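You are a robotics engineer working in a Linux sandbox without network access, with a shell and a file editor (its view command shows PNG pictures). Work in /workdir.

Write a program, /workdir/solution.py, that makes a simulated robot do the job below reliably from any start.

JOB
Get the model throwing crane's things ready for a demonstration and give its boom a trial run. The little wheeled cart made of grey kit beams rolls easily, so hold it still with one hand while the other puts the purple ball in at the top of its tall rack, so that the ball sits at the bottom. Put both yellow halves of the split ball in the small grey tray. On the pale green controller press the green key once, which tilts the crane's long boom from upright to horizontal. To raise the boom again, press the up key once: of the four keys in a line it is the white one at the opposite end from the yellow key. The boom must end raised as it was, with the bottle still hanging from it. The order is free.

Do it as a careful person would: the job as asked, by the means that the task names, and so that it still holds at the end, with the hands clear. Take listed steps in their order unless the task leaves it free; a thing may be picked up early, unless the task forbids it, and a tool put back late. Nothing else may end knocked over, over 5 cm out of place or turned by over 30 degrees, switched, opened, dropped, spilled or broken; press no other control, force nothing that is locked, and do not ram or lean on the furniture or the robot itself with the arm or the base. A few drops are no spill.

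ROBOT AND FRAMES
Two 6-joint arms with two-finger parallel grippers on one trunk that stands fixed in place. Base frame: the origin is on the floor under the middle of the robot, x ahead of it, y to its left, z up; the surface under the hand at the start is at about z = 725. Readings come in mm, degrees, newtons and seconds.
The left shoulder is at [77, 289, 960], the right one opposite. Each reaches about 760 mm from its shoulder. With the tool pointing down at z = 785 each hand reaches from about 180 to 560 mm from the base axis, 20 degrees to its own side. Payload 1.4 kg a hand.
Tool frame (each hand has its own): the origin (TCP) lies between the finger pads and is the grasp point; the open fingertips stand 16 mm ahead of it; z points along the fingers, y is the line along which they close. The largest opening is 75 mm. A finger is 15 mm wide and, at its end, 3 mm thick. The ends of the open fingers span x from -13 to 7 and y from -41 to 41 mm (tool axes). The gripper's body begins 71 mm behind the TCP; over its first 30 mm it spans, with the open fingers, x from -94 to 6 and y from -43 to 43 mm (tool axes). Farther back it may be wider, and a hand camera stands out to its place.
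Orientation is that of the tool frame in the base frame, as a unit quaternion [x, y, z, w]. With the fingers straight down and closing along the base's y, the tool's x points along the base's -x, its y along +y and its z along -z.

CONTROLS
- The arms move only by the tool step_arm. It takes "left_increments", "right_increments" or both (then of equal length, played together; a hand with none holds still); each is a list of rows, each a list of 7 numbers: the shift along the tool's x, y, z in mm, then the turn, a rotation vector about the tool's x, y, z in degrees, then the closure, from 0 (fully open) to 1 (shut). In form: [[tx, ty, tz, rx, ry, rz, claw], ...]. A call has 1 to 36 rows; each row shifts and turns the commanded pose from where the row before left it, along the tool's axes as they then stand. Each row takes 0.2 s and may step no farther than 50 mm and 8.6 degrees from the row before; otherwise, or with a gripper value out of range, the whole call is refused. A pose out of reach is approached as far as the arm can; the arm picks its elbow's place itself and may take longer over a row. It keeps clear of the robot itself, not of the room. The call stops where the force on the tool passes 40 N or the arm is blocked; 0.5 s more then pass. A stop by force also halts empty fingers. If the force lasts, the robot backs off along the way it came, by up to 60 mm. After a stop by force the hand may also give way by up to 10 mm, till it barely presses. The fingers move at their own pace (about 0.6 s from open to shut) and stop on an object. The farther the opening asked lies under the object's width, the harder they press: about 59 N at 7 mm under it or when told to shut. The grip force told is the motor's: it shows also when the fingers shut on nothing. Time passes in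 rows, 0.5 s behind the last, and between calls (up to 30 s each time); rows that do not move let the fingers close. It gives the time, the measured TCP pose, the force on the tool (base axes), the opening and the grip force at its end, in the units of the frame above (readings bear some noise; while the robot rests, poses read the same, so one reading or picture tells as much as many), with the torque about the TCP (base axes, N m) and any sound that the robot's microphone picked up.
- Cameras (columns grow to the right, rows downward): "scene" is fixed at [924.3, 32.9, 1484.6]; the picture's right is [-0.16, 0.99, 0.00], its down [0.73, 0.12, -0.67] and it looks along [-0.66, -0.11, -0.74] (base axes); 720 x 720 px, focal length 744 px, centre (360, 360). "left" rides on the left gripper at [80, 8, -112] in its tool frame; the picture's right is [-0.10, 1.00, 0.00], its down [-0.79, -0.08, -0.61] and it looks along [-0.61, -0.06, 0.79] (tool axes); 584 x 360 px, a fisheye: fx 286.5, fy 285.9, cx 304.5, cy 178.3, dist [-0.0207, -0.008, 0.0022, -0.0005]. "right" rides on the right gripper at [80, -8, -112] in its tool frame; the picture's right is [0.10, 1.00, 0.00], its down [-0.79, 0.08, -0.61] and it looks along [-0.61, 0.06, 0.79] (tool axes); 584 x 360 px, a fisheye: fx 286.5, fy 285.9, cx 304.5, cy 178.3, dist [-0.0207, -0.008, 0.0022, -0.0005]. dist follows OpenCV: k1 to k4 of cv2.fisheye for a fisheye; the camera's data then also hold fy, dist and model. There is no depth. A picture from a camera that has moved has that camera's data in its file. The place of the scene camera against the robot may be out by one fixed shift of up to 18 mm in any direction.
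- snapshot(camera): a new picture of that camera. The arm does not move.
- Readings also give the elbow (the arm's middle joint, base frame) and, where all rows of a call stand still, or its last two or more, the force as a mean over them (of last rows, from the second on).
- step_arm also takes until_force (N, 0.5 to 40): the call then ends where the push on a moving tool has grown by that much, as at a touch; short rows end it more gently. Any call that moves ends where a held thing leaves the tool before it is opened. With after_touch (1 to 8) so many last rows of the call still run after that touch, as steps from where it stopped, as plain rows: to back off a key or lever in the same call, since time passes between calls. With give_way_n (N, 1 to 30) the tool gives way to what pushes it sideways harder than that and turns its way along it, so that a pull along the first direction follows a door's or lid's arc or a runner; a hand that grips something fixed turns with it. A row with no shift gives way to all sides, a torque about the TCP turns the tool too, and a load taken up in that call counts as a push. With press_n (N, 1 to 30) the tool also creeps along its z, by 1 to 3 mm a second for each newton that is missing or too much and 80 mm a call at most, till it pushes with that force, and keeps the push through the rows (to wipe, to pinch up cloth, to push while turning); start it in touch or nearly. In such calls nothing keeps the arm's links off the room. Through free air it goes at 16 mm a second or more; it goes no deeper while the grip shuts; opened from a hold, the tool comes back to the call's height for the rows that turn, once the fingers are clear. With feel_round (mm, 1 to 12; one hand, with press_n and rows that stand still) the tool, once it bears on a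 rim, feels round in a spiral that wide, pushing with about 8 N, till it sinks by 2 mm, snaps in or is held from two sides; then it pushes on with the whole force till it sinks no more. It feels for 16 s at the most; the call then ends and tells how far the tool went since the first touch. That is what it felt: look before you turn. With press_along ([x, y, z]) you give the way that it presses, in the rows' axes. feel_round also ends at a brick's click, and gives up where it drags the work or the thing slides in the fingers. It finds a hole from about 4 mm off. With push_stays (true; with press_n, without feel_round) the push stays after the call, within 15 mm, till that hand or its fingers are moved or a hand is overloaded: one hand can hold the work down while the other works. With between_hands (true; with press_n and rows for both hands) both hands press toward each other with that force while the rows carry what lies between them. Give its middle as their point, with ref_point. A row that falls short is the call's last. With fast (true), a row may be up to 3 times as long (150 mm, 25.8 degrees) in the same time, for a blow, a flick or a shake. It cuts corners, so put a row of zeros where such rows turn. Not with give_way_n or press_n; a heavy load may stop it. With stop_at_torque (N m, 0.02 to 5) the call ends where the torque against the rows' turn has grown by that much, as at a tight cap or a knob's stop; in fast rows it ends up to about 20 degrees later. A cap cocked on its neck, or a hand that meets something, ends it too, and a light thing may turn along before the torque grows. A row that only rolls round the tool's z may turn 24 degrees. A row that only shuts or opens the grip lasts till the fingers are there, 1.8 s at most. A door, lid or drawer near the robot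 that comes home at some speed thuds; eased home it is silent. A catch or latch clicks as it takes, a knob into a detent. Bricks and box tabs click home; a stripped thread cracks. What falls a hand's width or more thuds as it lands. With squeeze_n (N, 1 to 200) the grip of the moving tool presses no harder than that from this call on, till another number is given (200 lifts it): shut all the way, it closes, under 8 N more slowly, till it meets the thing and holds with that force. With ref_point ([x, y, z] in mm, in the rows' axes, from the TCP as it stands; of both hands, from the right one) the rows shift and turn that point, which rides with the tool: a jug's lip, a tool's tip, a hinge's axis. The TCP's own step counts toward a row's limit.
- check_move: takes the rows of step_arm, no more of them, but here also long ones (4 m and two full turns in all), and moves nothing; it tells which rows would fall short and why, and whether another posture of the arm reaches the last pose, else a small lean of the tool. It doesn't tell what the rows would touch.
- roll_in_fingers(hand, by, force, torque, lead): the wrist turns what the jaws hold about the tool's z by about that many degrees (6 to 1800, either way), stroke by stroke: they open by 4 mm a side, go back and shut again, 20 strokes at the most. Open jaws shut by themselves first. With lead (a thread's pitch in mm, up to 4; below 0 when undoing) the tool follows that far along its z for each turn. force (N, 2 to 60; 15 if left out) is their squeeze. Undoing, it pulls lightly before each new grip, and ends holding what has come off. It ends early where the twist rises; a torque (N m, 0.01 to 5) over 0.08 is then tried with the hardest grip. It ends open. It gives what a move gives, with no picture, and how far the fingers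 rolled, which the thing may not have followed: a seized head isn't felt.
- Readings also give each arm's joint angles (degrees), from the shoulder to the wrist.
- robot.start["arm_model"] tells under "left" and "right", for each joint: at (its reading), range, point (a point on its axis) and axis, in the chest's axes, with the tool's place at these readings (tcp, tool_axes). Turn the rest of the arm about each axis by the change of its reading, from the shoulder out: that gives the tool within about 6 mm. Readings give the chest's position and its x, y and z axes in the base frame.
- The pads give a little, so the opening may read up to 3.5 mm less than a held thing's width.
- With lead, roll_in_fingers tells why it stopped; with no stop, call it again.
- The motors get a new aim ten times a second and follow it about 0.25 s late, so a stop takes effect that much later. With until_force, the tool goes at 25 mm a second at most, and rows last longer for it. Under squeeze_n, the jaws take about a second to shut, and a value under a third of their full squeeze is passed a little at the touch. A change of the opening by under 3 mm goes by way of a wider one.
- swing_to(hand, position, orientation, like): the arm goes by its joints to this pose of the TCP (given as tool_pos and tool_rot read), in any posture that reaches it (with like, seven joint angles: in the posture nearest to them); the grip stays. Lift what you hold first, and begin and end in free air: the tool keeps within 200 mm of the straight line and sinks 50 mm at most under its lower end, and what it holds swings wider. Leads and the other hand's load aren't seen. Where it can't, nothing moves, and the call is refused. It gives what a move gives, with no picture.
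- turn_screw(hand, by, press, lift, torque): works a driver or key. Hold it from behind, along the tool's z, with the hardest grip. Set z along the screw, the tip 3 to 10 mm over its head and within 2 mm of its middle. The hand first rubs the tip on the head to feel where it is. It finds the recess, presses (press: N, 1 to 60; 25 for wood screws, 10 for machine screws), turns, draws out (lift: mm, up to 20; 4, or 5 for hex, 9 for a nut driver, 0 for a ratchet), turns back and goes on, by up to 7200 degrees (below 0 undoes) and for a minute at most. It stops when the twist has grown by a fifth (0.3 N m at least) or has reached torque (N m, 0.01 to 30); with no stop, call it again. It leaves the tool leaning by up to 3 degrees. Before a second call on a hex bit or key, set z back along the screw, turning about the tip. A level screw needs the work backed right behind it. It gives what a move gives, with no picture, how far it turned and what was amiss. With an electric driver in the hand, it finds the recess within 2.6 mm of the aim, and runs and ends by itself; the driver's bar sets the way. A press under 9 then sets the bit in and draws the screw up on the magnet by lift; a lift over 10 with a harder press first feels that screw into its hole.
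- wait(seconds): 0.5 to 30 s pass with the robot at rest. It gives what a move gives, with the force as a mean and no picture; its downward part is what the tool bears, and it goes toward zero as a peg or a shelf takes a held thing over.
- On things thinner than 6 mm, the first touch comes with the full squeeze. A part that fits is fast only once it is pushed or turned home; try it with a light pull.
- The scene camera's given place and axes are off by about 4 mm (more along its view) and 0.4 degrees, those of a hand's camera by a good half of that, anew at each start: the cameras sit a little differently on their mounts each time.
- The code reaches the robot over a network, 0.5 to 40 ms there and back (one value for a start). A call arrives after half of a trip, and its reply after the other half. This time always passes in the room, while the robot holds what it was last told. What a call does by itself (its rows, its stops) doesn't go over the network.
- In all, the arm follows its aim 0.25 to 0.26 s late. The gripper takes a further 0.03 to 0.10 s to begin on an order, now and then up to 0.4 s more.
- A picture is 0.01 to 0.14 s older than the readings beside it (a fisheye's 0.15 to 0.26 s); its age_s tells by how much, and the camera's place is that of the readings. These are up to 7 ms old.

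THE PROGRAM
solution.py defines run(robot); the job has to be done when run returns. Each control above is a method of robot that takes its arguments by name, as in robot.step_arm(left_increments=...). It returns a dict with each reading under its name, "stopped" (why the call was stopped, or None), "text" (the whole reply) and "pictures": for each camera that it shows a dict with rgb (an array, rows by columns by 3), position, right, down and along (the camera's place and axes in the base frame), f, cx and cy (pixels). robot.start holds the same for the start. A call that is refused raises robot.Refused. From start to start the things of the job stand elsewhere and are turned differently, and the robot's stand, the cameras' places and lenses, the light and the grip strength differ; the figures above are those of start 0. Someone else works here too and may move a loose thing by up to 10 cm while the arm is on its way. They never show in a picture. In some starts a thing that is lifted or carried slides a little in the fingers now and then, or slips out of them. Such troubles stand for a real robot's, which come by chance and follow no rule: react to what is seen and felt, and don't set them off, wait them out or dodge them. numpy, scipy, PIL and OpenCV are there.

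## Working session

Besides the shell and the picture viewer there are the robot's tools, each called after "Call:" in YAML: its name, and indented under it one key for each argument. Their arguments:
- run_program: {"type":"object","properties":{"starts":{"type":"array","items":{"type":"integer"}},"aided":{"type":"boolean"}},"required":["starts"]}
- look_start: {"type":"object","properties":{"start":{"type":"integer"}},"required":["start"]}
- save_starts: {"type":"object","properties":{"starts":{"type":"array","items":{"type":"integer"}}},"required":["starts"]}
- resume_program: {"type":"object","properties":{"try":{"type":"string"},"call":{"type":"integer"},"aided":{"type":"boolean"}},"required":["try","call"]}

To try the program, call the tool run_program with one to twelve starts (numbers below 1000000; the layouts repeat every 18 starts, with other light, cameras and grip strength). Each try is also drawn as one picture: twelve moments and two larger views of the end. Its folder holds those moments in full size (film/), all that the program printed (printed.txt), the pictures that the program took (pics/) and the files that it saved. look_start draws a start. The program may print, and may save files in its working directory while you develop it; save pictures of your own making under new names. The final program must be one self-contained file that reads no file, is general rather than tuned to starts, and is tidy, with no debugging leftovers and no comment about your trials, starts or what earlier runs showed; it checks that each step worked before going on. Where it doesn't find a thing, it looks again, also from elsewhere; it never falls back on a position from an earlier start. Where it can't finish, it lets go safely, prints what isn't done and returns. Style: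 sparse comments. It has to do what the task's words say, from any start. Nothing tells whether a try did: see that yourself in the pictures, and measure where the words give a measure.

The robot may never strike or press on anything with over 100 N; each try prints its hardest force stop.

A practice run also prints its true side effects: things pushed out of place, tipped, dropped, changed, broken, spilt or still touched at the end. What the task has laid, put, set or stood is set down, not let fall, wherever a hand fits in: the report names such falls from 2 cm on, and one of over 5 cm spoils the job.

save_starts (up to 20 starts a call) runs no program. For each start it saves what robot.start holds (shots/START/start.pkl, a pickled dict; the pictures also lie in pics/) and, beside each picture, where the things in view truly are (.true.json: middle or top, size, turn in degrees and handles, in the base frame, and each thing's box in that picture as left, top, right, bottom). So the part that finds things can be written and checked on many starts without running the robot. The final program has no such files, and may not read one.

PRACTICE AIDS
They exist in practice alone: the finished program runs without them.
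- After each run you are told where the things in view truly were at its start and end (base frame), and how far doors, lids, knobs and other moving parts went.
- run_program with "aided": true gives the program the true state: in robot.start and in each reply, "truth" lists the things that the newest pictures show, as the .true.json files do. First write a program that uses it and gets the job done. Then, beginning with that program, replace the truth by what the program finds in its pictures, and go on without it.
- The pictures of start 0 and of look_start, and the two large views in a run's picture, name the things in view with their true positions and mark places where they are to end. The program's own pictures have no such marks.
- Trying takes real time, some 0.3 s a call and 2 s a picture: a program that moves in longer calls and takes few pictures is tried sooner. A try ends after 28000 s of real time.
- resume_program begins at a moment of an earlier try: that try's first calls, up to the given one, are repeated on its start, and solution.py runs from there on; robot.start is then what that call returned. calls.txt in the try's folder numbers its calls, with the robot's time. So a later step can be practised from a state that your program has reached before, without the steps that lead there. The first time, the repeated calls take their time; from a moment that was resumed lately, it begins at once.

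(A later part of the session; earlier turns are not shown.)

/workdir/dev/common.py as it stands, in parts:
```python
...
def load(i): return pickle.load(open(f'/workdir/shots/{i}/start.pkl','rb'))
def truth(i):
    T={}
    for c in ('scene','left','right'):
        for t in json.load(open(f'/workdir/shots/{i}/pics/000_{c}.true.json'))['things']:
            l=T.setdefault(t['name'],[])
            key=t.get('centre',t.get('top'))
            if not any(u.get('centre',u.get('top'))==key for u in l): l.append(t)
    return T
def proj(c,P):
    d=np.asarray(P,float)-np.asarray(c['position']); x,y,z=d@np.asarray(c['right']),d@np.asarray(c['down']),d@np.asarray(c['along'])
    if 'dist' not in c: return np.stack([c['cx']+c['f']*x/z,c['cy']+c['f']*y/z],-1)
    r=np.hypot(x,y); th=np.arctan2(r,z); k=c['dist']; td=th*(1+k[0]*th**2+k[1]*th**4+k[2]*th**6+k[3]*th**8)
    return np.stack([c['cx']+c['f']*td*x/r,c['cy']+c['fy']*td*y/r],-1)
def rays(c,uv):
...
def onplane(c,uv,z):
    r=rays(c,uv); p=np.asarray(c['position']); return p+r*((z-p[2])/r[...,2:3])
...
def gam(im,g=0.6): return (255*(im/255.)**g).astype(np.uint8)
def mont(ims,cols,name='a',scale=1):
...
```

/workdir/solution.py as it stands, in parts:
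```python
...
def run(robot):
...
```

View /workdir/dev/a.png

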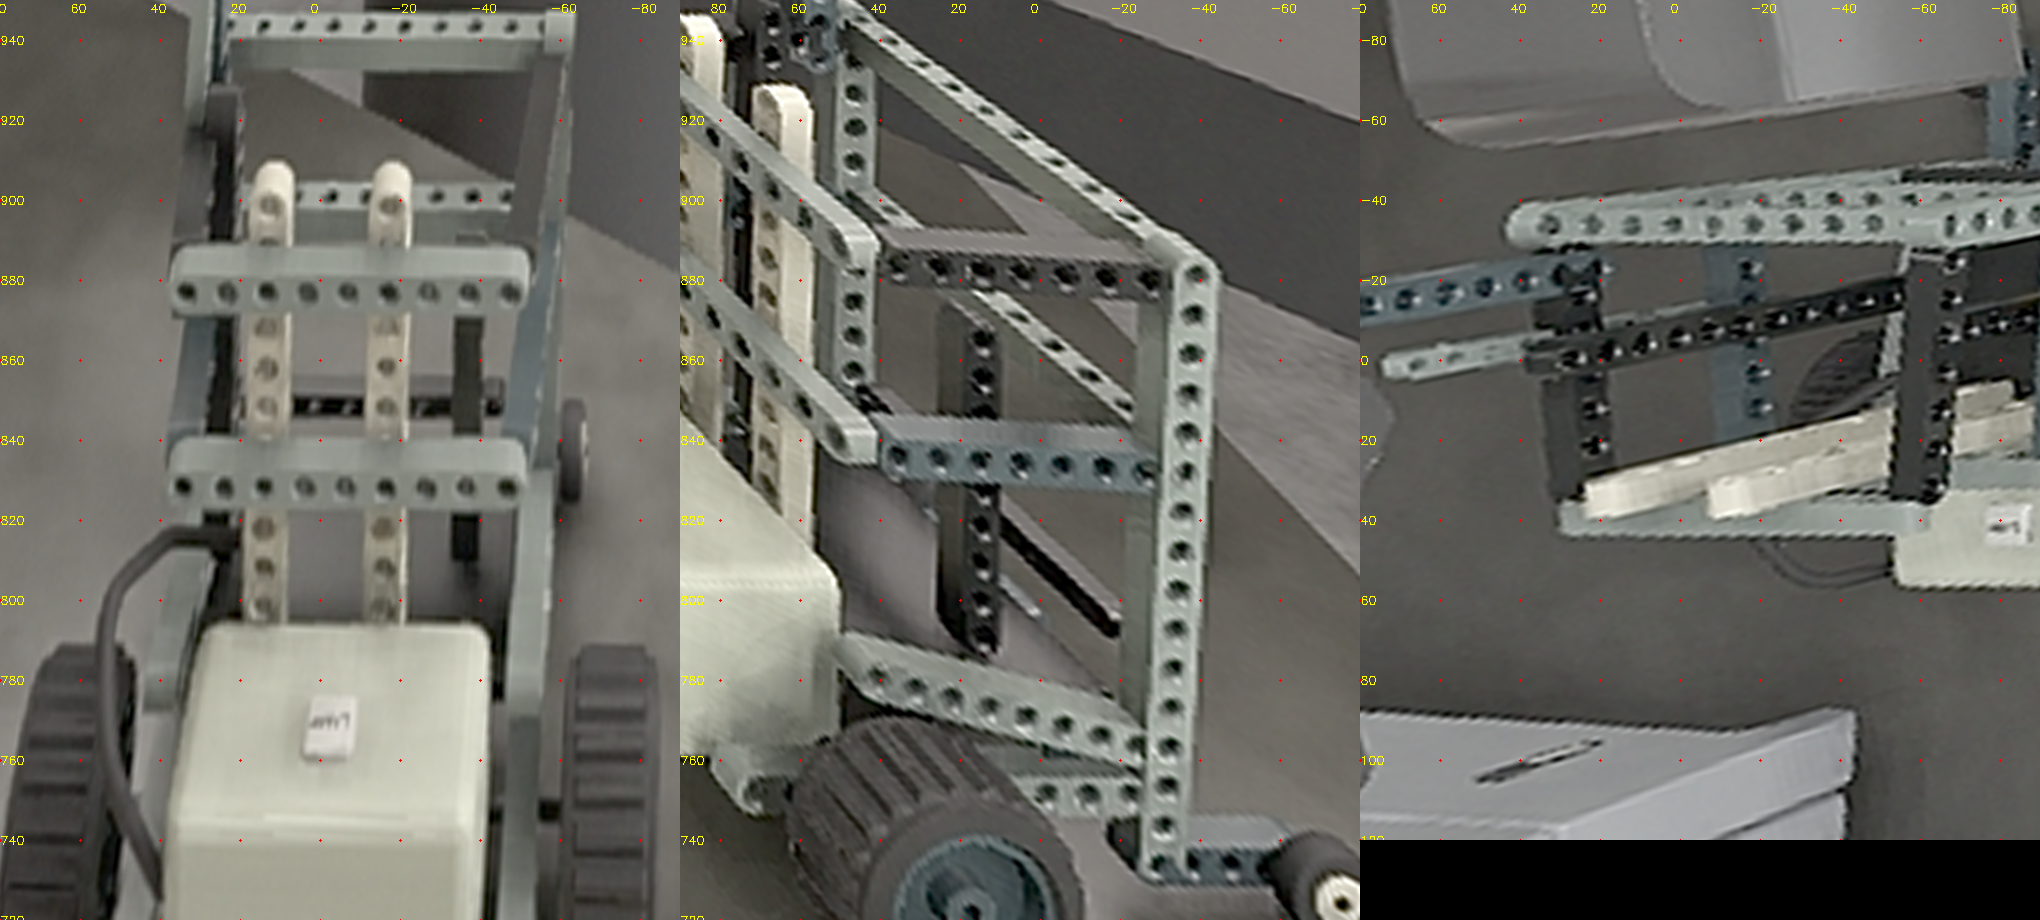

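```bash
cd /workdir; python3 -c "
import sys; sys.path.insert(0,'dev')
from common import *; from kin import *
def off(i): return np.r_[np.array(truth(i)['level key'][0]['centre'][:2])-[640,30],0]
def cam(i):
    s=load(i); c=dict(s['pictures']['scene']); T=truth(i)
    h=cv2.cvtColor(c['rgb'],cv2.COLOR_RGB2HSV); m=(h[...,0]>115)&(h[...,0]<145)&(h[...,1]>80)
    n,l,st,ce=cv2.connectedComponentsWithStats(m.astype(np.uint8)); k=1+np.argmax(st[1:,4])
    c['position']=c['position']-(onplane(c,ce[k],751)-T['plastic ball'][0]['centre'])-off(i); return c
for i,uv in ((0,(163,430)),(1,(120,461)),(3,(143,435)),(4,(137,522)),(5,(281,269)),(7,(143,432)),(12,(211,338)),(13,(277,282)),(16,(161,467)),(17,(349,275))):
    print(i,onplane(cam(i),uv,728))
def tri(obs):
    A=np.zeros((3,3));b=np.zeros(3)
    for i,uv in obs:
        c=cam(i); r=rays(c,uv); M=np.eye(3)-np.outer(r,r); A+=M; b+=M@c['position']
    return np.linalg.solve(A,b)
ims=[]
for i in (0,3,12,13,15,16):
    c=cam(i); im=gam(c['rgb'],0.8).copy()
    O=np.array([417,-300,0]); a=np.array([-0.66,-0.75,0]); b=np.array([0.75,-0.66,0])
    for z in (728,1000,1050,1100):
        for d in (a,b):
            cv2.line(im,tuple(proj(c,O+[0,0,z]).astype(int).tolist()),tuple(proj(c,O+d*300+[0,0,z]).astype(int).tolist()),(255,0,0),1)
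    cv2.line(im,tuple(proj(c,O+[0,0,728]).astype(int).tolist()),tuple(proj(c,O+[0,0,1100]).astype(int).tolist()),(255,0,0),1)
    ims.append(im[:520,:400])
mont(ims,3)
"
```

```text
0 [ 404.7 -293.6  728. ]
1 [ 401.9 -287.5  728. ]
3 [ 401.6 -295.3  728. ]
4 [ 424.1 -290.7  728. ]
5 [ 407.4 -297.5  728. ]
7 [ 397.1 -296.6  728. ]
12 [ 405.  -297.9  728. ]
13 [ 421.3 -316.6  728. ]
16 [ 406.1 -290.3  728. ]
17 [ 407.5 -302.3  728. ]
```

View /workdir/dev/a.png

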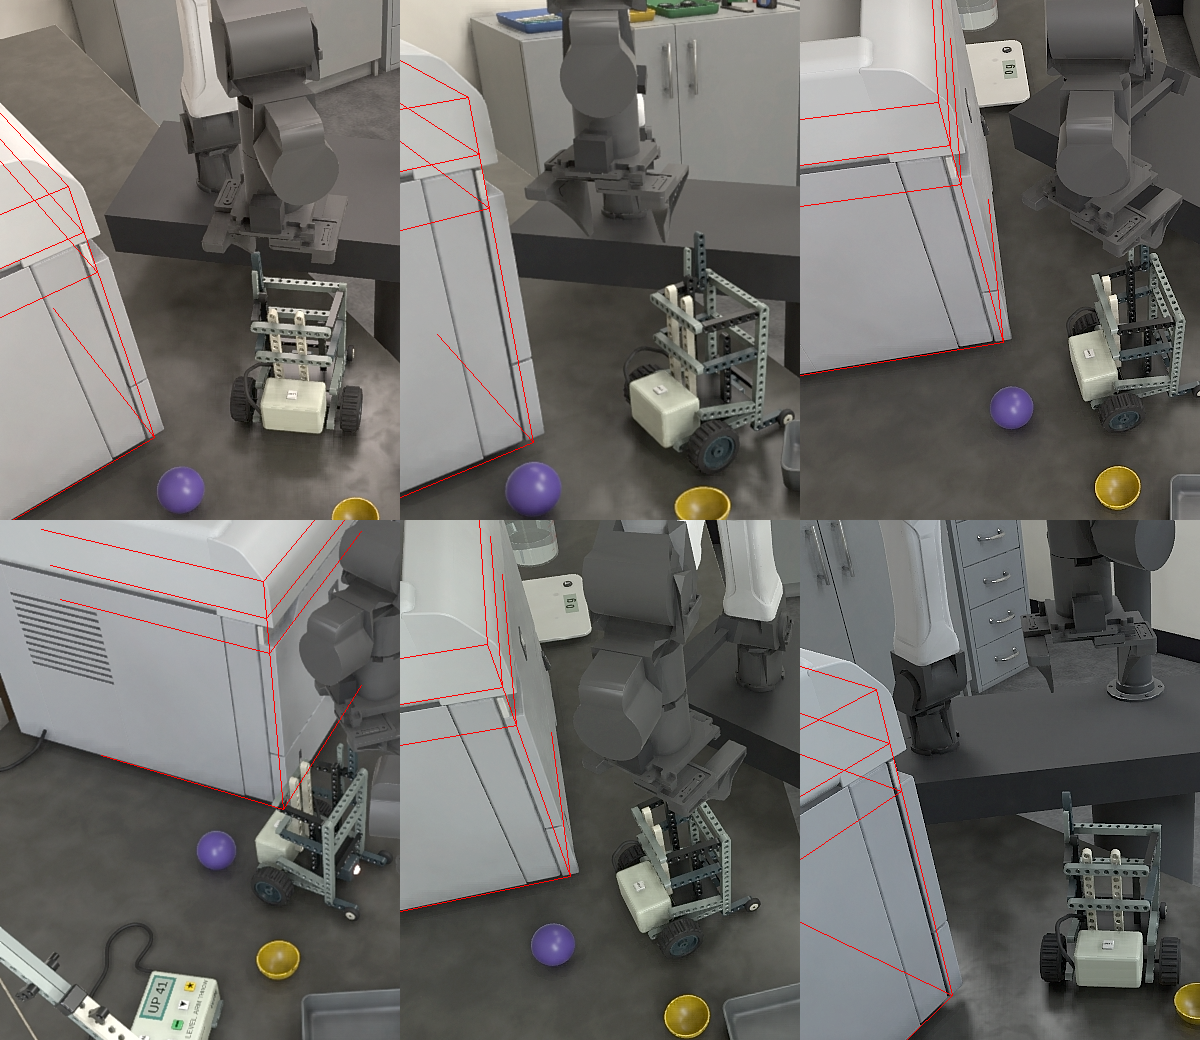

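```bash
cd /workdir; cat >> dev/common.py <<'E'
def off(i): return np.r_[np.array(truth(i)['level key'][0]['centre'][:2])-[640,30],0]
def nomcam(i):
    """scene camera of start i in the nominal bench frame (level key at 640,30)"""
    s=load(i); c=dict(s['pictures']['scene']); T=truth(i)
    h=cv2.cvtColor(c['rgb'],cv2.COLOR_RGB2HSV); m=(h[...,0]>115)&(h[...,0]<145)&(h[...,1]>80)
    n,l,st,ce=cv2.connectedComponentsWithStats(m.astype(np.uint8)); k=1+np.argmax(st[1:,4])
    c['position']=c['position']-(onplane(c,ce[k],751)-T['plastic ball'][0]['centre'])-off(i); return c
def line(im,c,P,col=(255,0,0)):
    P=np.array(P,float); Q=np.concatenate([np.linspace(a,b,12) for a,b in zip(P[:-1],P[1:])])
    ok=(Q-c['position'])@c['along']>30
    cv2.polylines(im,[proj(c,Q[ok]).round().astype(np.int32)],False,col,1)
E
python3 -c "
import sys; sys.path.insert(0,'dev')
from common import *; from kin import *
from scipy.optimize import least_squares
obs={1:[(540,581),(565,572),(590,520),(620,465),(650,410),(680,360),(712,330)],16:[(545,585),(575,577),(600,540),(630,470),(660,400),(690,360)],12:[(325,672),(400,660),(470,642),(540,630),(600,637)],15:[(296,678),(350,668),(420,650),(500,632),(570,640)],17:[(190,535),(230,565),(270,600),(293,640)],7:[(485,698),(540,670),(620,600),(680,545)],10:[(590,540),(610,510),(640,420),(670,320),(690,275)]}
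C={i:nomcam(i) for i in obs}
from scipy.interpolate import CubicSpline
x0=np.linspace([654,78,740],[526,292,892],6)
def curve(x): return CubicSpline(np.arange(6),x.reshape(6,3))(np.linspace(0,5,400))
def f(x):
    Q=curve(x); r=[]
    for i in obs:
        uv=proj(C[i],Q); r+=[np.linalg.norm(uv-p,axis=1).min() for p in obs[i]]
    return np.r_[r,0.05*(x-x0.ravel())]
s=least_squares(f,x0.ravel(),diff_step=1e-3,loss='soft_l1'); print(s.x.reshape(6,3),np.abs(s.fun).mean())
Q=curve(s.x); ims=[]
O=np.array([562,343,0]); a=np.array([.707,-.707,0]); n=np.array([-.707,-.707,0]); Z=np.array([0,0,1])
for i in (10,13,16):
    c=nomcam(i); im=gam(c['rgb'],0.8).copy(); line(im,c,Q[::20])
    for w,z,l0,l1 in ((60,730,-100,330),(100,730,-60,120),(60,810,-100,330),(60,930,-60,60)): line(im,c,[O+n*w+a*l0+Z*z,O+n*w+a*l1+Z*z],(0,255,0))
    line(im,c,[O+Z*906,O+Z*906+700*(a*np.cos(.716)+Z*np.sin(.716))],(0,255,255))
    line(im,c,[[130,-400,890],[130,400,890]],(255,255,0))
    ims.append(im[:,200:] if i!=13 else im[:,:620])
mont(ims,3)
"
```

```text
[[625.9  71.2 723.8]
 [642.3 123.5 754.7]
 [586.5 181.1 804.6]
 [567.3 208.4 823.2]
 [544.2 239.  867.6]
 [517.9 302.8 883.9]] 2.951139694034068
```

View /workdir/dev/a.png

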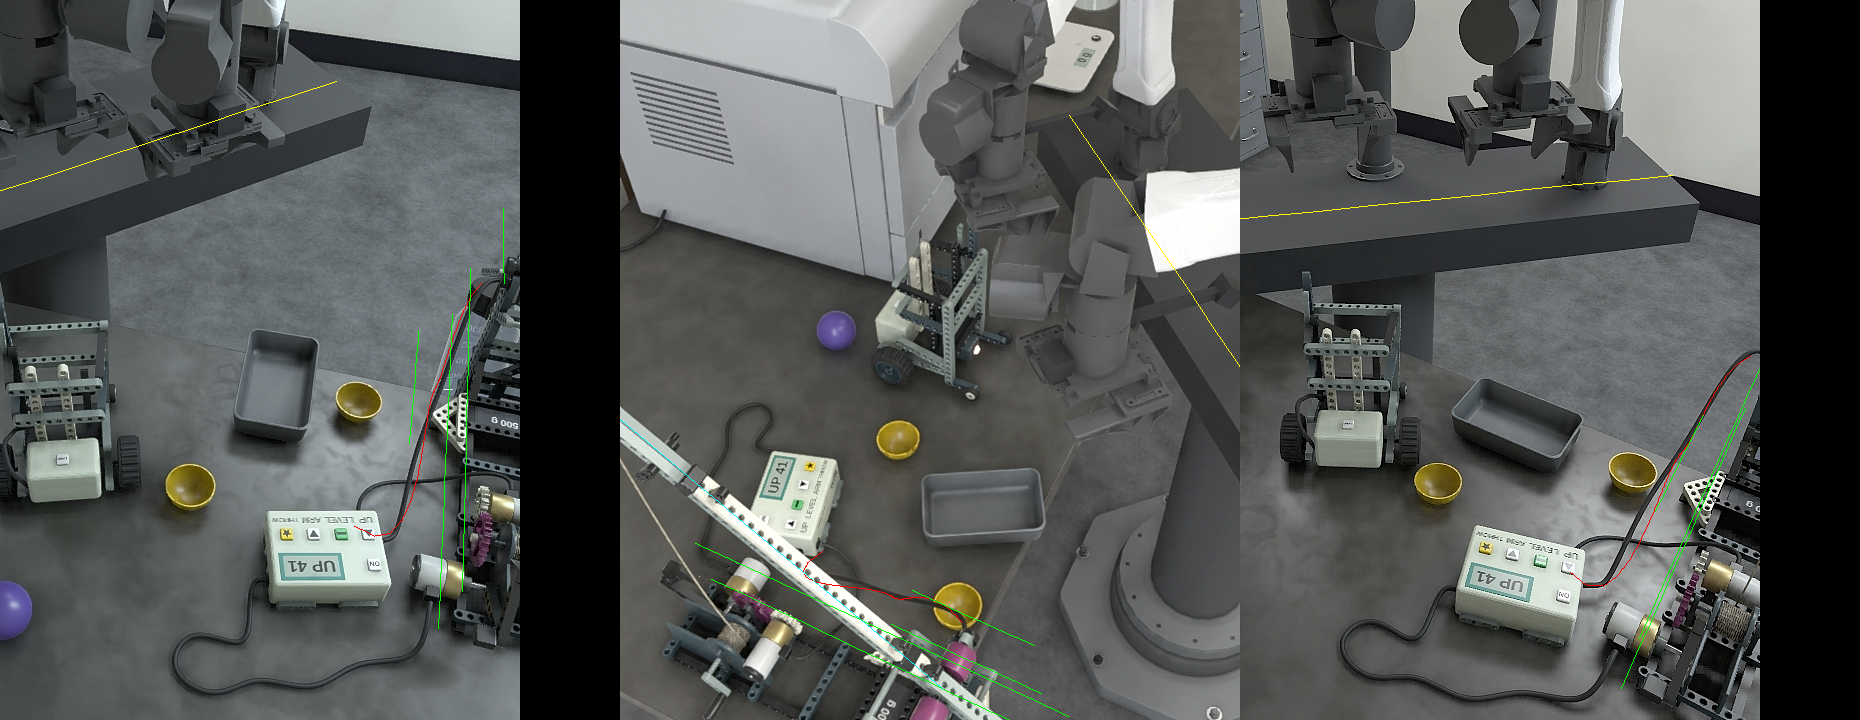

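```bash
cd /workdir
mkdir -p dev/src; cat > dev/src/a_geom.py <<'E'
"""Loads the ball cart, clears the split ball into the tray and gives the crane's boom a trial run.

Lengths are in mm and angles in degrees. The scene camera gives the rough layout; every grasp and
key press is then aimed with the hand's own camera, since the arm's readings are a few degrees off.
"""
import itertools

import cv2
import numpy as np
from scipy import ndimage
from scipy.optimize import least_squares
from scipy.spatial.transform import Rotation

TABLE = 725.0
RADIUS = 26.0
UP = np.array([0.0, 0.0, 1.0])


class Trouble(Exception):
    """A step did not work."""


# ---------------------------------------------------------------- geometry

def unit(v):
    v = np.asarray(v, float)
    return v / np.linalg.norm(v, axis=-1, keepdims=True)


def turn(rotvec):
    return Rotation.from_rotvec(rotvec, degrees=True).as_matrix()


def rotvec(matrix):
    return Rotation.from_matrix(matrix).as_rotvec(degrees=True)


def bearing(v):
    return float(np.degrees(np.arctan2(v[1], v[0])))


def wrap(angle, period=360.0):
    return (angle + period / 2) % period - period / 2


def aim(heading, tilt, roll):
    """Tool axes: fingers down, tilted towards the heading, then rolled about themselves."""
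    return turn([0, 0, heading]) @ turn([0, -tilt, 0]) @ np.diag([-1.0, 1, -1]) @ turn([0, 0, roll])


class Pose:
    def __init__(self, p, R=None):
        self.p = np.array(p, float)
        self.R = np.eye(3) if R is None else np.array(R, float)

    @classmethod
    def flat(cls, x, y, yaw):
        return cls([x, y, TABLE], turn([0, 0, yaw]))

    @property
    def yaw(self):
        return bearing(self.R[:, 0])

    def __call__(self, points):
        return np.asarray(points, float) @ self.R.T + self.p

    def __matmul__(self, other):
        return Pose(self(other.p), self.R @ other.R)

    def inverse(self):
        return Pose(-self.p @ self.R, self.R.T)

    def shifted(self, by):
        return Pose(self.p + by, self.R)


class Box:
    """An obstacle: a box in a frame, grown by a margin."""

    def __init__(self, frame, low, high, margin=0.0):
        low, high = np.array(low, float), np.array(high, float)
        self.pose = frame @ Pose((low + high) / 2)
        self.half = (high - low) / 2
        self.margin = margin

    @classmethod
    def rod(cls, a, b, radius):
        along = np.asarray(b, float) - a
        frame = Pose(a, Rotation.align_vectors([along + 1e-9], [UP])[0].as_matrix())
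        return cls(frame, (0, 0, 0), (0, 0, np.linalg.norm(along)), radius)

    def distance(self, points):
        d = np.abs((points - self.pose.p) @ self.pose.R) - self.half
        outside = np.maximum(d, 0)
        inside = np.minimum(np.maximum(np.maximum(d[..., 0], d[..., 1]), d[..., 2]), 0)
        return np.sqrt(np.einsum("...i,...i->...", outside, outside)) + inside - self.margin

E
cat > dev/src/c_arm.py <<'E'

# ---------------------------------------------------------------- arms

JOINTS = [0, 1, 3, 4, 5, 6]
FINGERTIP = np.array([0.0, 0.0, 16.0])
# Spheres (x, y, z, radius) in the tool frame; a finger's y counts from its pad.
FINGER = np.array([(-3, 1, 11, 5), (3, 1, 11, 5), (2, 2, -2, 5), (-13, 2, 0, 5), (1, 4, -16, 7), (-24, 4, -14, 7),
                   (-2, 8, -36, 10), (-38, 7, -31, 9), (-54, 10, -48, 11), (-6, 13, -62, 14), (-38, 13, -62, 14),
                   (-66, 13, -64, 13), (-85, 12, -69, 12)], float)
PALM = np.array([(x, y, -85, 18) for x in (-10, -43, -76) for y in (-34, 0, 34)]
                + [(-43, 0, z, 32) for z in (-115, -145, -175)]
                + [(x, 0, -123, 11) for x in (5, 30, 55)] + [(84, 0, -123, 22)], float)


class Kinematics:
    """One arm's chain, for whole batches of postures."""

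    def __init__(self, start, side):
        model = start["arm_model"][side]
        chest = Pose(start["chest position"], np.array(start["chest axes"]).T)
        self.rest = np.array(model["at"])[JOINTS]
        self.limits = np.array(model["range"])[JOINTS]
        self.points = chest(np.array(model["point"])[JOINTS])
        self.axes = unit(np.array(model["axis"])[JOINTS] @ chest.R.T)
        self.tool = chest @ Pose(model["tcp"], Rotation.from_matrix(np.array(model["tool_axes"]).T).as_matrix())
        _, shoulder, elbow, wrist, motor, _ = self.points
        centre = self.tool([-43, 0, -167])
        self.links = [(1, np.linspace(shoulder, elbow, 4)[1:], 42), (2, np.linspace(elbow, wrist, 7)[1:], 40),
                      (3, np.linspace(wrist, centre, 3)[1:2], 38),
                      (3, centre + np.outer([36, 64], unit(motor - centre)), 36)]

    def chain(self, q):
        R, t, frames = np.tile(np.eye(3), (len(q), 1, 1)), np.zeros((len(q), 3)), []
        for i in range(6):
            step = turn(np.outer(q[:, i] - self.rest[i], self.axes[i]))
            t = t + np.einsum("nij,nj->ni", R, self.points[i] - step @ self.points[i])
            R = R @ step
            frames.append((R, t))
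        return frames, R @ self.tool.p + t, R @ self.tool.R

    def solve(self, p, R, seed):
        """Postures for tool poses, and how far (degrees) each is from a joint's end; -1 if out of reach."""
        q = np.array(np.broadcast_to(seed, (len(p), 6)), float)
        for _ in range(25):
            frames, at, axes = self.chain(q)
            error = np.hstack([p - at, 200 * np.radians(rotvec(R @ axes.transpose(0, 2, 1)))])
            spins = np.stack([F @ a for (F, _), a in zip(frames, self.axes)], 1)
            pivots = np.stack([F @ c + t for (F, t), c in zip(frames, self.points)], 1)
            J = np.concatenate([np.cross(spins, at[:, None] - pivots), 200 * spins], 2)
            step = np.degrees(np.linalg.solve(J @ J.transpose(0, 2, 1) + 25 * np.eye(6), J @ error[..., None]))[..., 0]
            q = np.clip(q + step / np.maximum(1, np.abs(step).max(1, keepdims=True) / 20), *self.limits.T)
        return q, np.where(np.linalg.norm(error, axis=1) < 1, self.slack(q), -1)

    def slack(self, q):
        room = np.minimum(q - self.limits[:, 0], self.limits[:, 1] - q)
        return (room - [0, 0, 15, 0, 8, 0]).min(-1)

    def spheres(self, q, opening, load=None):
        frames, p, R = self.chain(q)
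        hand = [PALM] + [(FINGER + [0, opening / 2, 0, 0]) * [1, side, 1, 1] for side in (-1, 1)]
        hand = np.vstack(hand if load is None else hand + [np.r_[load, RADIUS]])
        centres, radii = [hand[:, :3] @ R.transpose(0, 2, 1) + p[:, None]], [hand[:, 3]]
        for link, points, radius in self.links:
            F, t = frames[link]
            centres.append(points @ F.transpose(0, 2, 1) + t[:, None])
            radii.append(np.full(len(points), radius))
        return np.concatenate(centres, 1), np.concatenate(radii)


class Arm:
    def __init__(self, cell, side):
        self.cell, self.side = cell, side
        self.kin = Kinematics(cell.robot.start, side)
        self.command = self.pose
        self.claw = 0.0
        self.load = None

    def read(self, name):
        return self.cell.readings[f"{self.side}_{name}"]

    @property
    def pose(self):
        return Pose(self.read("tool_pos"), Rotation.from_quat(self.read("tool_rot")).as_matrix())

    @property
    def joints(self):
        return np.array(self.read("joint angles"))[JOINTS]

    @property
    def opening(self):
        return self.read("gripper_width")

    def heading_to(self, point):
        return bearing(point - self.kin.points[0])

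    def outline(self):
        """The arm as obstacles for the other one."""
        frames, p, R = self.kin.chain(self.joints[None])
        tool = Pose(p[0], R[0])
        elbow, wrist, motor = (frames[i][0][0] @ self.kin.points[i] + frames[i][1][0] for i in (2, 3, 4))
        y = self.opening / 2
        return [Box.rod(self.kin.points[0], elbow, 50), Box.rod(elbow, wrist, 50),
                Box.rod(wrist, tool([-43, 0, -110]), 45), Box.rod(motor, motor, 62),
                Box(tool, (-94, -y - 27, -100), (7, y + 27, -50), 5), Box(tool, (-65, -y - 15, -50), (7, y + 15, -15), 5),
                Box(tool, (-35, -y - 5, -15), (7, y + 5, 16), 5), Box.rod(tool([0, 0, -123]), tool([84, 0, -123]), 25)]

    def clearance(self, q, obstacles, opening=None):
        centres, radii = self.kin.spheres(q, self.opening if opening is None else opening, self.load)
        return np.stack([(box.distance(centres) - radii).min(1) for box in obstacles], 1)

    def choose(self, options, obstacles, opening=None, wanted=25.0):
        """The best of several (cost, [poses]) by reach and room; returns its poses and their postures."""
        poses = [pose for _, sequence in options for pose in sequence]
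        q, slack = self.kin.solve(np.array([a.p for a in poses]), np.array([a.R for a in poses]), self.kin.rest)
        room = self.clearance(q, obstacles, opening)
        cost = (np.maximum(0, 1 - room / wanted) ** 2).sum(1) * 6 + np.maximum(0, -room).sum(1)
        cost += 4 * np.maximum(0, 1 - slack / 18) ** 2 + 1e3 * (slack < 3)
        cost = cost.reshape(len(options), -1).max(1) + [c for c, _ in options]
        best = int(np.argmin(cost))
        if cost[best] > 25:
            raise Trouble("no clear posture reaches it")
        return options[best][1], q.reshape(len(options), -1, 6)[best]

    def route(self, goal, obstacles, wanted=35.0):
        """A short joint path to a posture that keeps its distance from the obstacles."""
        start = self.joints
        s = np.linspace(0, 1, 25)[:, None]
        straight = start + s * (goal - start)
        bends = np.hstack([np.sin(np.pi * s), np.sin(2 * np.pi * s)])
        ends = np.minimum(self.clearance(straight[[0, -1]], obstacles), wanted)
        fade = np.minimum(1, 5 * s)
        needed = np.minimum(ends[0] + (wanted - ends[0]) * fade, ends[1] + (wanted - ends[1]) * fade[::-1])

        def rate(shapes):
            paths = straight + bends @ shapes
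            room = self.clearance(paths.reshape(-1, 6), obstacles).reshape(len(paths), len(s), -1)
            cost = (np.maximum(0, needed - room) ** 2).sum((1, 2)) * 0.2
            cost += (np.maximum(0, 5 - self.kin.slack(paths[:, 1:-1])) ** 2).sum(1) * 5
            cost += np.linalg.norm(np.diff(paths, axis=1) * [2, 2, 1.5, 1, 1, 0.5], axis=2).sum(1)
            return cost, paths, (room - np.minimum(ends.min(0), 4)).min((1, 2)), (needed - room).max((1, 2))

        random = np.random.default_rng(0)
        best, spread = np.zeros((2, 6)), np.array([[14, 18, 18, 22, 22, 25], [7, 9, 9, 11, 11, 12.0]])
        _, paths, safe, short = rate(best[None])
        pick = 0
        for _ in range(0 if short[0] < 4 else 9):
            shapes = np.concatenate([best[None], best + spread * random.standard_normal((70, 2, 6))])
            cost, paths, safe, short = rate(shapes)
            pick = int(np.argmin(cost))
            best, spread = shapes[pick], spread * 0.72
        if safe[pick] < -6:
            raise Trouble("no clear way there")
        return paths[pick]

    def play(self, poses, stride=28.0, **options):
        """Commands the tool through the poses; returns why it stopped early, if it did."""
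        rows, at = [], self.command
        for pose in poses:
            shift, spin = pose.p - at.p, rotvec(at.R.T @ pose.R)
            n = int(max(1, np.ceil(np.linalg.norm(shift) / stride), np.ceil(np.linalg.norm(spin) / 7)))
            for _ in range(n):
                rows.append([*map(float, shift / n @ at.R), *map(float, spin / n), self.claw])
                at = Pose(at.p + shift / n, at.R @ turn(spin / n))
        for i in range(0, len(rows), 36):
            stopped = self.cell.step(**{f"{self.side}_increments": rows[i:i + 36]}, **options)
            if stopped:
                self.command = self.pose
                return stopped
        self.command = at
        return None

    def move(self, goal, stride=15.0, within=None):
        """Goes straight to a pose; given a tolerance, takes out the sag of the soft joints too."""
        self.check(self.play([goal], stride))
        for _ in range(3 if within else 0):
            miss = goal.p - self.pose.p
            if np.linalg.norm(miss) < within or np.linalg.norm(self.command.p + miss - goal.p) > 20:
                break
            self.check(self.play([self.command.shifted(miss)], stride))

    def travel(self, posture, obstacles):
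        path = self.route(posture, obstacles)
        _, p, R = self.kin.chain(path)
        pace = np.maximum(np.linalg.norm(np.diff(p, axis=0), axis=1) / 26,
                          np.linalg.norm(rotvec(R[:-1].transpose(0, 2, 1) @ R[1:]), axis=1) / 6.5)
        pace = np.r_[0, np.cumsum(pace + 1e-6)]
        n = int(np.ceil(pace[-1])) + 2
        marks = np.r_[0.4, np.arange(1, n - 1), n - 1.4, n - 1] / (n - 1) * pace[-1]
        _, p, R = self.kin.chain(np.stack([np.interp(marks, pace, joint) for joint in path.T], 1))
        self.check(self.play([Pose(a, b) for a, b in zip(p, R)], stride=40))

    def grip(self, opening, squeeze=None):
        self.claw = float(np.clip(1 - opening / 75, 0, 1))
        self.play([self.command] * 3, **({} if squeeze is None else {"squeeze_n": squeeze}))

    def check(self, stopped):
        if stopped:
            raise Trouble(f"the {self.side} arm was stopped: {stopped}")

E
cat > dev/src/d_cell.py <<'E'

# ---------------------------------------------------------------- the bench

WORLD = Pose([0, 0, 0])


def cart_boxes(cart):
    return [Box(cart, (-55, -39, 0), (42, 41, 162)), Box(cart, (-22, 26, 160), (18, 35, 178)),
            Box(cart, (28, -28, 160), (43, 6, 211)), Box(cart, (-43, 40, 0), (31, 87, 74)),
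            Box(cart, (-84, 16, 0), (72, 72, 57)), Box(cart, (-65, -75, 0), (52, -38, 32))]


def crane_boxes(controller):
    """The crane, its sensor cable and all the room that its boom sweeps, from the controller wired to it."""
    crane = controller @ Pose([-279, -247, 0], turn([0, 0, 74]))
    cable = controller([(-72, -32, 13), (-121, -132, 80), (-157, -200, 143), (-188, -239, 167)])
    return ([Box(controller, (-56, -45, 0), (56, 45, 47)), Box(crane, (-260, -62, -200), (420, 62, 260), 8),
             Box(crane, (-260, -30, 0), (800, 30, 750), 15), Box(crane, (-40, -100, 0), (100, 0, 20))]
            + [Box.rod(a, b, 10) for a, b in zip(cable, cable[1:])])


def printer_boxes(corner):
    return [Box(corner, (0, -450, 0), (450, 0, 410), 8)]


class Cell:
    def __init__(self, robot):
        self.robot, self.readings = robot, robot.start
        self.left, self.right = Arm(self, "left"), Arm(self, "right")
        self.cart = self.controller = self.tray = self.printer = self.ball = None
        self.halves = []

    def step(self, **arguments):
        self.readings = self.robot.step_arm(**arguments)
        return self.readings["stopped"]

    def wait(self, seconds):
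        self.readings = self.robot.wait(seconds=seconds)

    def obstacles(self, arm, but=()):
        things = {"table": [Box(WORLD, (-900, -900, 0), (1500, 900, TABLE))],
                  "stand": [Box(WORLD, (-150, -420, 0), (150, 420, 885)), Box.rod((0, 0, 885), (0, 0, 1400), 45)],
                  "arm": (self.right if arm is self.left else self.left).outline(),
                  "cart": cart_boxes(self.cart), "crane": crane_boxes(self.controller),
                  "printer": printer_boxes(self.printer),
                  "tray": [Box(self.tray, (-70, -43, 0), (70, 43, 35))],
                  "ball": [] if self.ball is None else [Box.rod(self.ball, self.ball, RADIUS)],
                  "halves": [Box(Pose(h), (-12, -12, -26), (12, 12, -12), 14) for h in self.halves]}
        return [box for name, boxes in things.items() if name not in but for box in boxes]
E
cat > dev/build.sh <<'E'
#!/bin/bash
cd /workdir/dev; cat src/*.py > core.py
E
chmod +x dev/build.sh; dev/build.sh
cat > dev/fake.py <<'E'
from common import *
import core; from core import *
class FakeRobot:
    def __init__(s,i): s.start=load(i)
def set_truth(cell,i):
    T=truth(i); o=off(i); c=T['ball cart'][0]
    cell.cart=Pose.flat(*c['centre'][:2],c['yaw'])@Pose([6.5,-8.4,0])
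    cell.controller=Pose.flat(643+o[0],11+o[1],-119); cell.printer=Pose.flat(408+o[0],-292+o[1],-41.3)
    t=T['scrap tray'][0]; cell.tray=Pose.flat(*t['centre'][:2],t['yaw'])
    cell.ball=np.array(T['plastic ball'][0]['centre']); cell.halves=[np.r_[h['centre'][:2],751] for h in T['half of a split ball']]
def fakecell(i):
    c=Cell(FakeRobot(i)); set_truth(c,i); return c
def setq(cell,arm,q,w=None):
    _,p,R=arm.kin.chain(q[None]); r=dict(cell.readings); s=arm.side
    r[s+'_tool_pos']=p[0]; r[s+'_tool_rot']=Rotation.from_matrix(R[0]).as_quat(); r[s+'_joint angles']=np.insert(q,2,0)
    if w is not None: r[s+'_gripper_width']=w
    cell.readings=r
def desc(R):
    z=R[:,2]; h=bearing(z); t=np.degrees(np.arccos(-z[2])); r=rotvec(aim(h,t,0).T@R)[2]; return f'h{h:.0f} t{t:.0f} r{r:.0f}'
E
cd dev; python3 -c "
from fake import *
import time
C=Pose.flat(643,11,-119).inverse()
print(C([[562,343,725],[650,90,738],[586,181,805],[544,245,868],[525,292,892]]), C([[640,30,772],[652,52,772],[627,7,772],[614,-16,772],[680,37,772]]))
"
```

```text
[[-251.1 -231.8    0. ]
 [ -72.5  -32.2   13. ]
 [-121.1 -132.3   80. ]
 [-156.7 -200.   143. ]
 [-188.6 -239.4  167. ]] [[-15.2 -11.8  47. ]
 [-40.2 -12.   47. ]
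 [ 11.3 -12.1  47. ]
 [ 37.7 -12.3  47. ]
 [-40.7  19.8  47. ]]
```

```bash
cd /workdir/dev; sed -i 's/Pose(\[-279, -247, 0\]/Pose([-251, -232, 0]/' src/d_cell.py; cat > src/e_opts.py <<'E'


def placed(R, point, in_tool):
    """The tool pose that has a point of the room at a point of the tool."""
    return Pose(point - R @ in_tool, R)


BALL_IN_TOOL = np.array([-5.0, 0.0, 5.0])
HALF_IN_TOOL = np.array([-5.0, 0.0, 4.0])
POST_IN_TOOL = np.array([-2.0, 0.0, 4.0])
POST = np.array([-51.5, -35.0, 78.0])
MOUTH = np.array([0.0, 0.0, 192.0])

def ball_options(arm, ball):
    options = []
    for heading, tilt, roll in itertools.product(range(-90, 41, 13), range(0, 46, 9), range(-120, 121, 15)):
        R = aim(arm.heading_to(ball) + heading, tilt, roll)
        if abs(R[2, 1]) < 0.25 and (tilt or not heading):
            grasp = placed(R, ball, BALL_IN_TOOL)
            options.append((0.012 * tilt + 2 * abs(R[2, 1]), [grasp.shifted(35 * (UP - R[:, 2])), grasp]))
    return options

def drop_options(arm, cart):
    options = []
    mouth = cart(MOUTH)
    for heading, tilt, roll in itertools.product(range(-60, 61, 15), range(0, 41, 8), range(-90, 91, 15)):
        R = aim(arm.heading_to(mouth) + heading, tilt, roll)
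        if abs(R[2, 1]) < 0.3 and (tilt or not heading):
            drop = placed(R, mouth, BALL_IN_TOOL)
            options.append((0.02 * tilt + 2 * abs(R[2, 1]), [drop.shifted(45 * UP), drop]))
    return options

def hold_options(cart):
    options = []
    for skew, tilt in itertools.product(range(0, 61, 5), range(55, 76, 5)):
        R = aim(cart.yaw + skew, tilt, 0)
        hold = placed(R, cart(POST), POST_IN_TOOL)
        options.append((0.03 * skew + 0.05 * abs(tilt - 65), [hold.shifted(-55 * R[:, 2]), hold]))
    return options

def half_options(arm, half):
    options = []
    for heading, tilt in itertools.product(range(-120, 121, 8), range(-10, 46, 5)):
        R = aim(arm.heading_to(half) + heading, tilt, 0)
        grasp = placed(R, half, HALF_IN_TOOL)
        options.append((0.03 * abs(tilt - 10), [grasp.shifted(30 * (UP - R[:, 2])), grasp]))
    return options

def key_options(arm, key):
    options = []
    for heading, tilt in itertools.product(range(-25, 26, 5), range(25, 61, 3)):
        R = aim(arm.heading_to(key) + heading, tilt, 90)
        press = placed(R, key, FINGERTIP)
        options.append((0.03 * tilt, [press.shifted(45 * UP - 20 * R[:, 2]), press]))
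    return options
E
./build.sh; cat > t1.py <<'E'
from fake import *
import time
def rep(cell,arm,opts,but,w,tag):
    obs=cell.obstacles(arm,but)
    try: P,q=arm.choose(opts,obs,w)
    except Trouble as e: return f'{tag} FAIL',None
    c=arm.clearance(q,obs[1:],w).min(0)
    return f'{tag} {desc(P[-1].R)} c{c.min():.0f}#{c.argmin()+1} s{arm.kin.slack(q).min():.0f}',q
t=time.time()
for i in range(18):
    c=fakecell(i); L,R=c.left,c.right; out=[]
    s,q=rep(c,R,ball_options(R,c.ball),('ball','arm'),70,'ball'); out.append(s)
    for h in c.halves: out.append(rep(c,L,half_options(L,h),('halves','arm'),70,'half')[0])
    out.append(rep(c,L,key_options(L,c.controller([-14.5,-12,60])),('halves','arm'),0,'key')[0])
    s,q=rep(c,L,hold_options(c.cart),('halves','arm','cart'),40,'hold'); out.append(s+f' (yaw {c.cart.yaw:.0f})')
    if q is not None: setq(c,L,q[1],10)
    out.append(rep(c,R,drop_options(R,c.cart),('ball',),58,'drop')[0])
    print(i,' | '.join(out))
print(time.time()-t)
E
python3 t1.py
```

```text
0 ball h-69 t27 r0 c24#16 s34 | half h47 t30 r-0 c23#14 s44 | half h-37 t15 r-0 c29#9 s14 | key h-20 t28 r90 c12#9 s15 | hold h-87 t65 r-0 c62#11 s14 (yaw -87) | drop h17 t8 r-60 c6#12 s23
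1 ball h-77 t36 r0 c29#16 s18 | half h39 t35 r0 c21#15 s49 | half h-78 t40 r0 c1#7 s15 | key h-27 t40 r90 c11#9 s22 | hold h-105 t55 r0 c23#11 s28 (yaw -105) | drop h23 t8 r-45 c5#12 s18
2 ball h-59 t18 r0 c28#16 s20 | half h39 t35 r0 c22#17 s49 | half h-94 t45 r0 c1#17 s17 | key h-26 t40 r90 c11#9 s22 | hold h-105 t55 r0 c23#11 s28 (yaw -105) | drop h23 t8 r-45 c5#12 s18
3 ball h-84 t36 r0 c28#19 s14 | half h34 t30 r0 c27#14 s56 | half h-97 t40 r0 c22#7 s24 | key h-20 t28 r90 c12#9 s15 | hold h-128 t55 r0 c23#11 s16 (yaw -133) | drop h18 t8 r-15 c3#12 s21
4 ball h-86 t45 r0 c33#16 s4 | half h43 t35 r0 c15#14 s49 | half h-109 t35 r0 c13#7 s10 | key h-20 t28 r90 c12#9 s15 | hold h-105 t55 r0 c23#11 s28 (yaw -105) | drop h0 t8 r-75 c7#12 s18
5 ball h-83 t27 r-0 c22#16 s20 | half h48 t35 r0 c16#13 s44 | half h-45 t10 r0 c33#7 s22 | key h-20 t28 r90 c12#9 s15 | hold h-128 t55 r0 c23#11 s17 (yaw -128) | drop h14 t8 r-30 c4#12 s20
6 ball h-58 t9 r-120 c20#6 s9 | half h48 t35 r-0 c16#17 s49 | half h0 t0 r-65 c16#7 s15 | key h-14 t25 r90 c12#9 s27 | hold h-105 t55 r0 c23#11 s25 (yaw -105) | drop h24 t8 r-45 c5#12 s14
7 ball h-86 t27 r0 c32#16 s20 | half h50 t35 r0 c10#13 s37 | half h-92 t35 r-0 c21#7 s25 | key h-14 t28 r90 c12#9 s17 | hold h-122 t55 r0 c23#11 s25 (yaw -122) | drop h-4 t8 r-60 c6#12 s21
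8 ball h-83 t27 r0 c20#16 s20 | half h40 t30 r0 c24#15 s53 | half h-109 t35 r0 c13#7 s16 | key h-20 t28 r90 c12#9 s14 | hold h-105 t55 r0 c23#11 s28 (yaw -105) | drop h0 t8 r-75 c7#12 s18
9 ball h-81 t27 r0 c20#16 s19 | half h38 t15 r0 c21#14 s42 | half h-29 t15 r0 c24#6 s14 | key h-20 t28 r90 c12#9 s15 | hold h-85 t65 r0 c55#11 s16 (yaw -85) | drop h2 t8 r-90 c7#12 s21
10 ball h-88 t45 r0 c23#16 s5 | half h47 t25 r0 c25#14 s44 | half h-95 t35 r0 c22#17 s24 | key h-20 t28 r90 c12#9 s15 | hold h-114 t55 r0 c23#11 s26 (yaw -114) | drop h24 t8 r-30 c4#12 s20
11 ball h-65 t45 r-0 c22#6 s37 | half h54 t30 r-0 c21#14 s37 | half h-94 t45 r0 c1#17 s17 | key h-27 t40 r90 c11#9 s21 | hold h-105 t55 r0 c23#11 s28 (yaw -105) | drop h23 t8 r-45 c5#12 s18
12 ball h-69 t27 r0 c20#6 s20 | half h42 t35 r0 c22#17 s51 | half h-23 t10 r-0 c26#17 s27 | key h-4 t25 r90 c12#9 s14 | hold h-116 t55 r0 c23#11 s22 (yaw -126) | drop h11 t8 r-30 c4#12 s16
13 ball h-82 t9 r-105 c14#6 s11 | half h35 t35 r0 c22#17 s51 | half h-37 t15 r0 c29#9 s14 | key h-20 t28 r90 c12#9 s14 | hold h-119 t55 r0 c24#11 s25 (yaw -134) | drop h-8 t8 r-45 c5#12 s18
14 ball h-76 t36 r0 c31#6 s30 | half h49 t30 r-0 c22#14 s39 | half h-114 t35 r0 c17#7 s16 | key h-14 t28 r90 c12#9 s17 | hold h-105 t55 r0 c23#11 s31 (yaw -105) | drop h13 t16 r-60 c9#12 s31
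15 ball h-77 t18 r0 c26#16 s33 | half h34 t30 r0 c22#14 s53 | half h-59 t30 r-0 c25#17 s29 | key h-26 t37 r90 c11#9 s19 | hold h-118 t55 r0 c23#11 s27 (yaw -118) | drop h-14 t8 r-75 c7#12 s22
16 ball h-77 t45 r0 c15#16 s27 | half h42 t40 r0 c9#17 s44 | half h-109 t40 r0 c15#7 s15 | key h-20 t28 r90 c12#9 s14 | hold h-105 t55 r0 c23#11 s28 (yaw -105) | drop h0 t8 r-75 c7#12 s18
17 ball h-70 t36 r-0 c31#16 s18 | half h41 t30 r0 c24#14 s53 | half h-109 t40 r0 c15#7 s16 | key h-20 t28 r90 c12#9 s15 | hold h-105 t55 r0 c23#11 s28 (yaw -105) | drop h0 t8 r-75 c7#12 s18
18.194538354873657
```

```bash
cd /workdir/dev; cat > harness.py <<'E'
import sys, pickle, contextlib, traceback, time
import numpy as np
np.set_printoptions(precision=1,suppress=True,linewidth=200)
class Rec:
    """robot proxy that logs every call"""
    def __init__(s,robot): s._r=robot; s.start=robot.start; s.Refused=robot.Refused; s.log=[]; s.last=robot.start; s.tag=''; s.calls=[]
    def __getattr__(s,name):
        def call(**kw):
            r=getattr(s._r,name)(**kw)
            if name=='snapshot':
                s.log.append(dict(cam=kw['camera'],tag=s.tag,pic=r['pictures'][kw['camera']],truth=r.get('truth'),call=len(s.calls)+1,state={k:v for k,v in s.last.items() if k not in('pictures','truth','text','arm_model')}))
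            elif 'clock' in r:
                s.last=r
                if r['stopped'] or 'sound' in r['text'] or 'heard' in r['text']: print('  !!',len(s.calls)+1,r['stopped'],[l for l in r['text'].split('\n') if not l.startswith(('left_','right_','chest','clock','left j','right j'))])
            s.calls.append((name,kw,{k:v for k,v in r.items() if k not in('pictures','truth')}))
            return r
        return call
def wrap_run(robot,fn):
    rec=Rec(robot); t=time.time()
    with open('out.txt','w',buffering=1) as f, contextlib.redirect_stdout(f):
        try: fn(rec)
        except Exception: traceback.print_exc(file=f)
        print('real',round(time.time()-t))
    pickle.dump(rec.log,open('log.pkl','wb')); pickle.dump(rec.calls,open('calls.pkl','wb'))
    print(open('out.txt').read()[-150:])
def which(robot):
    p=robot.start['pictures']['scene']['position']
    return min(range(18),key=lambda i:np.linalg.norm(pickle.load(open(f'/workdir/shots/{i}/start.pkl','rb'))['pictures']['scene']['position']-p))
E
cat > use.sh <<'E'
#!/bin/bash
# use.sh module : solution.py runs module.run under the recorder
/workdir/dev/build.sh
cat > /workdir/solution.py <<F
import sys; sys.path.insert(0,'/workdir/dev')
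import harness, $1
def run(robot): harness.wrap_run(robot,$1.run)
F
E
chmod +x use.sh
cat > x1.py <<'E'
from fake import *
import harness
def run(robot):
    c=Cell(robot); set_truth(c,harness.which(robot)); L,R=c.left,c.right
    def snap(cam,tag): robot.tag=tag; robot.snapshot(camera=cam)
    def visit(arm,opts,but,tag,w,near=0.45):
        P,q=arm.choose(opts,c.obstacles(arm,but),w); arm.travel(q[0],c.obstacles(arm)); snap(arm.side,tag)
        print(tag,desc(P[0].R),arm.pose.p-P[0].p)
        arm.move(Pose(P[0].p+(P[1].p-P[0].p)*near,P[0].R),within=2); snap(arm.side,tag+'2'); print('  ',arm.pose.p-(P[0].p+(P[1].p-P[0].p)*near))
        arm.move(P[0])
    homeL,homeR=L.joints,R.joints
    q,_=R.kin.solve(np.array([[250,-200,1000.]]),aim(15,0,0)[None],homeR); R.travel(q[0],c.obstacles(R)); homeR=R.joints
    L.grip(0)
    visit(L,key_options(L,c.controller([-14.5,-12,60])),('halves',),'key',0)
    L.grip(70)
    for h in c.halves[:1]: visit(L,half_options(L,h),('halves',),'half',70)
    visit(L,half_options(L,c.tray([0,0,50])),('halves','tray'),'tray',70,0.3)
    L.travel(homeL,c.obstacles(L))
    visit(R,ball_options(R,c.ball),('ball',),'ball',70)
    R.travel(homeR,c.obstacles(R))
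    L.grip(40)
    visit(L,hold_options(c.cart),('cart',),'hold',40,0.4)
    R.grip(55)
    visit(R,drop_options(R,c.cart),('ball',),'drop',55); snap('scene','drop')
E
./use.sh x1
```

```text
(no output)
```

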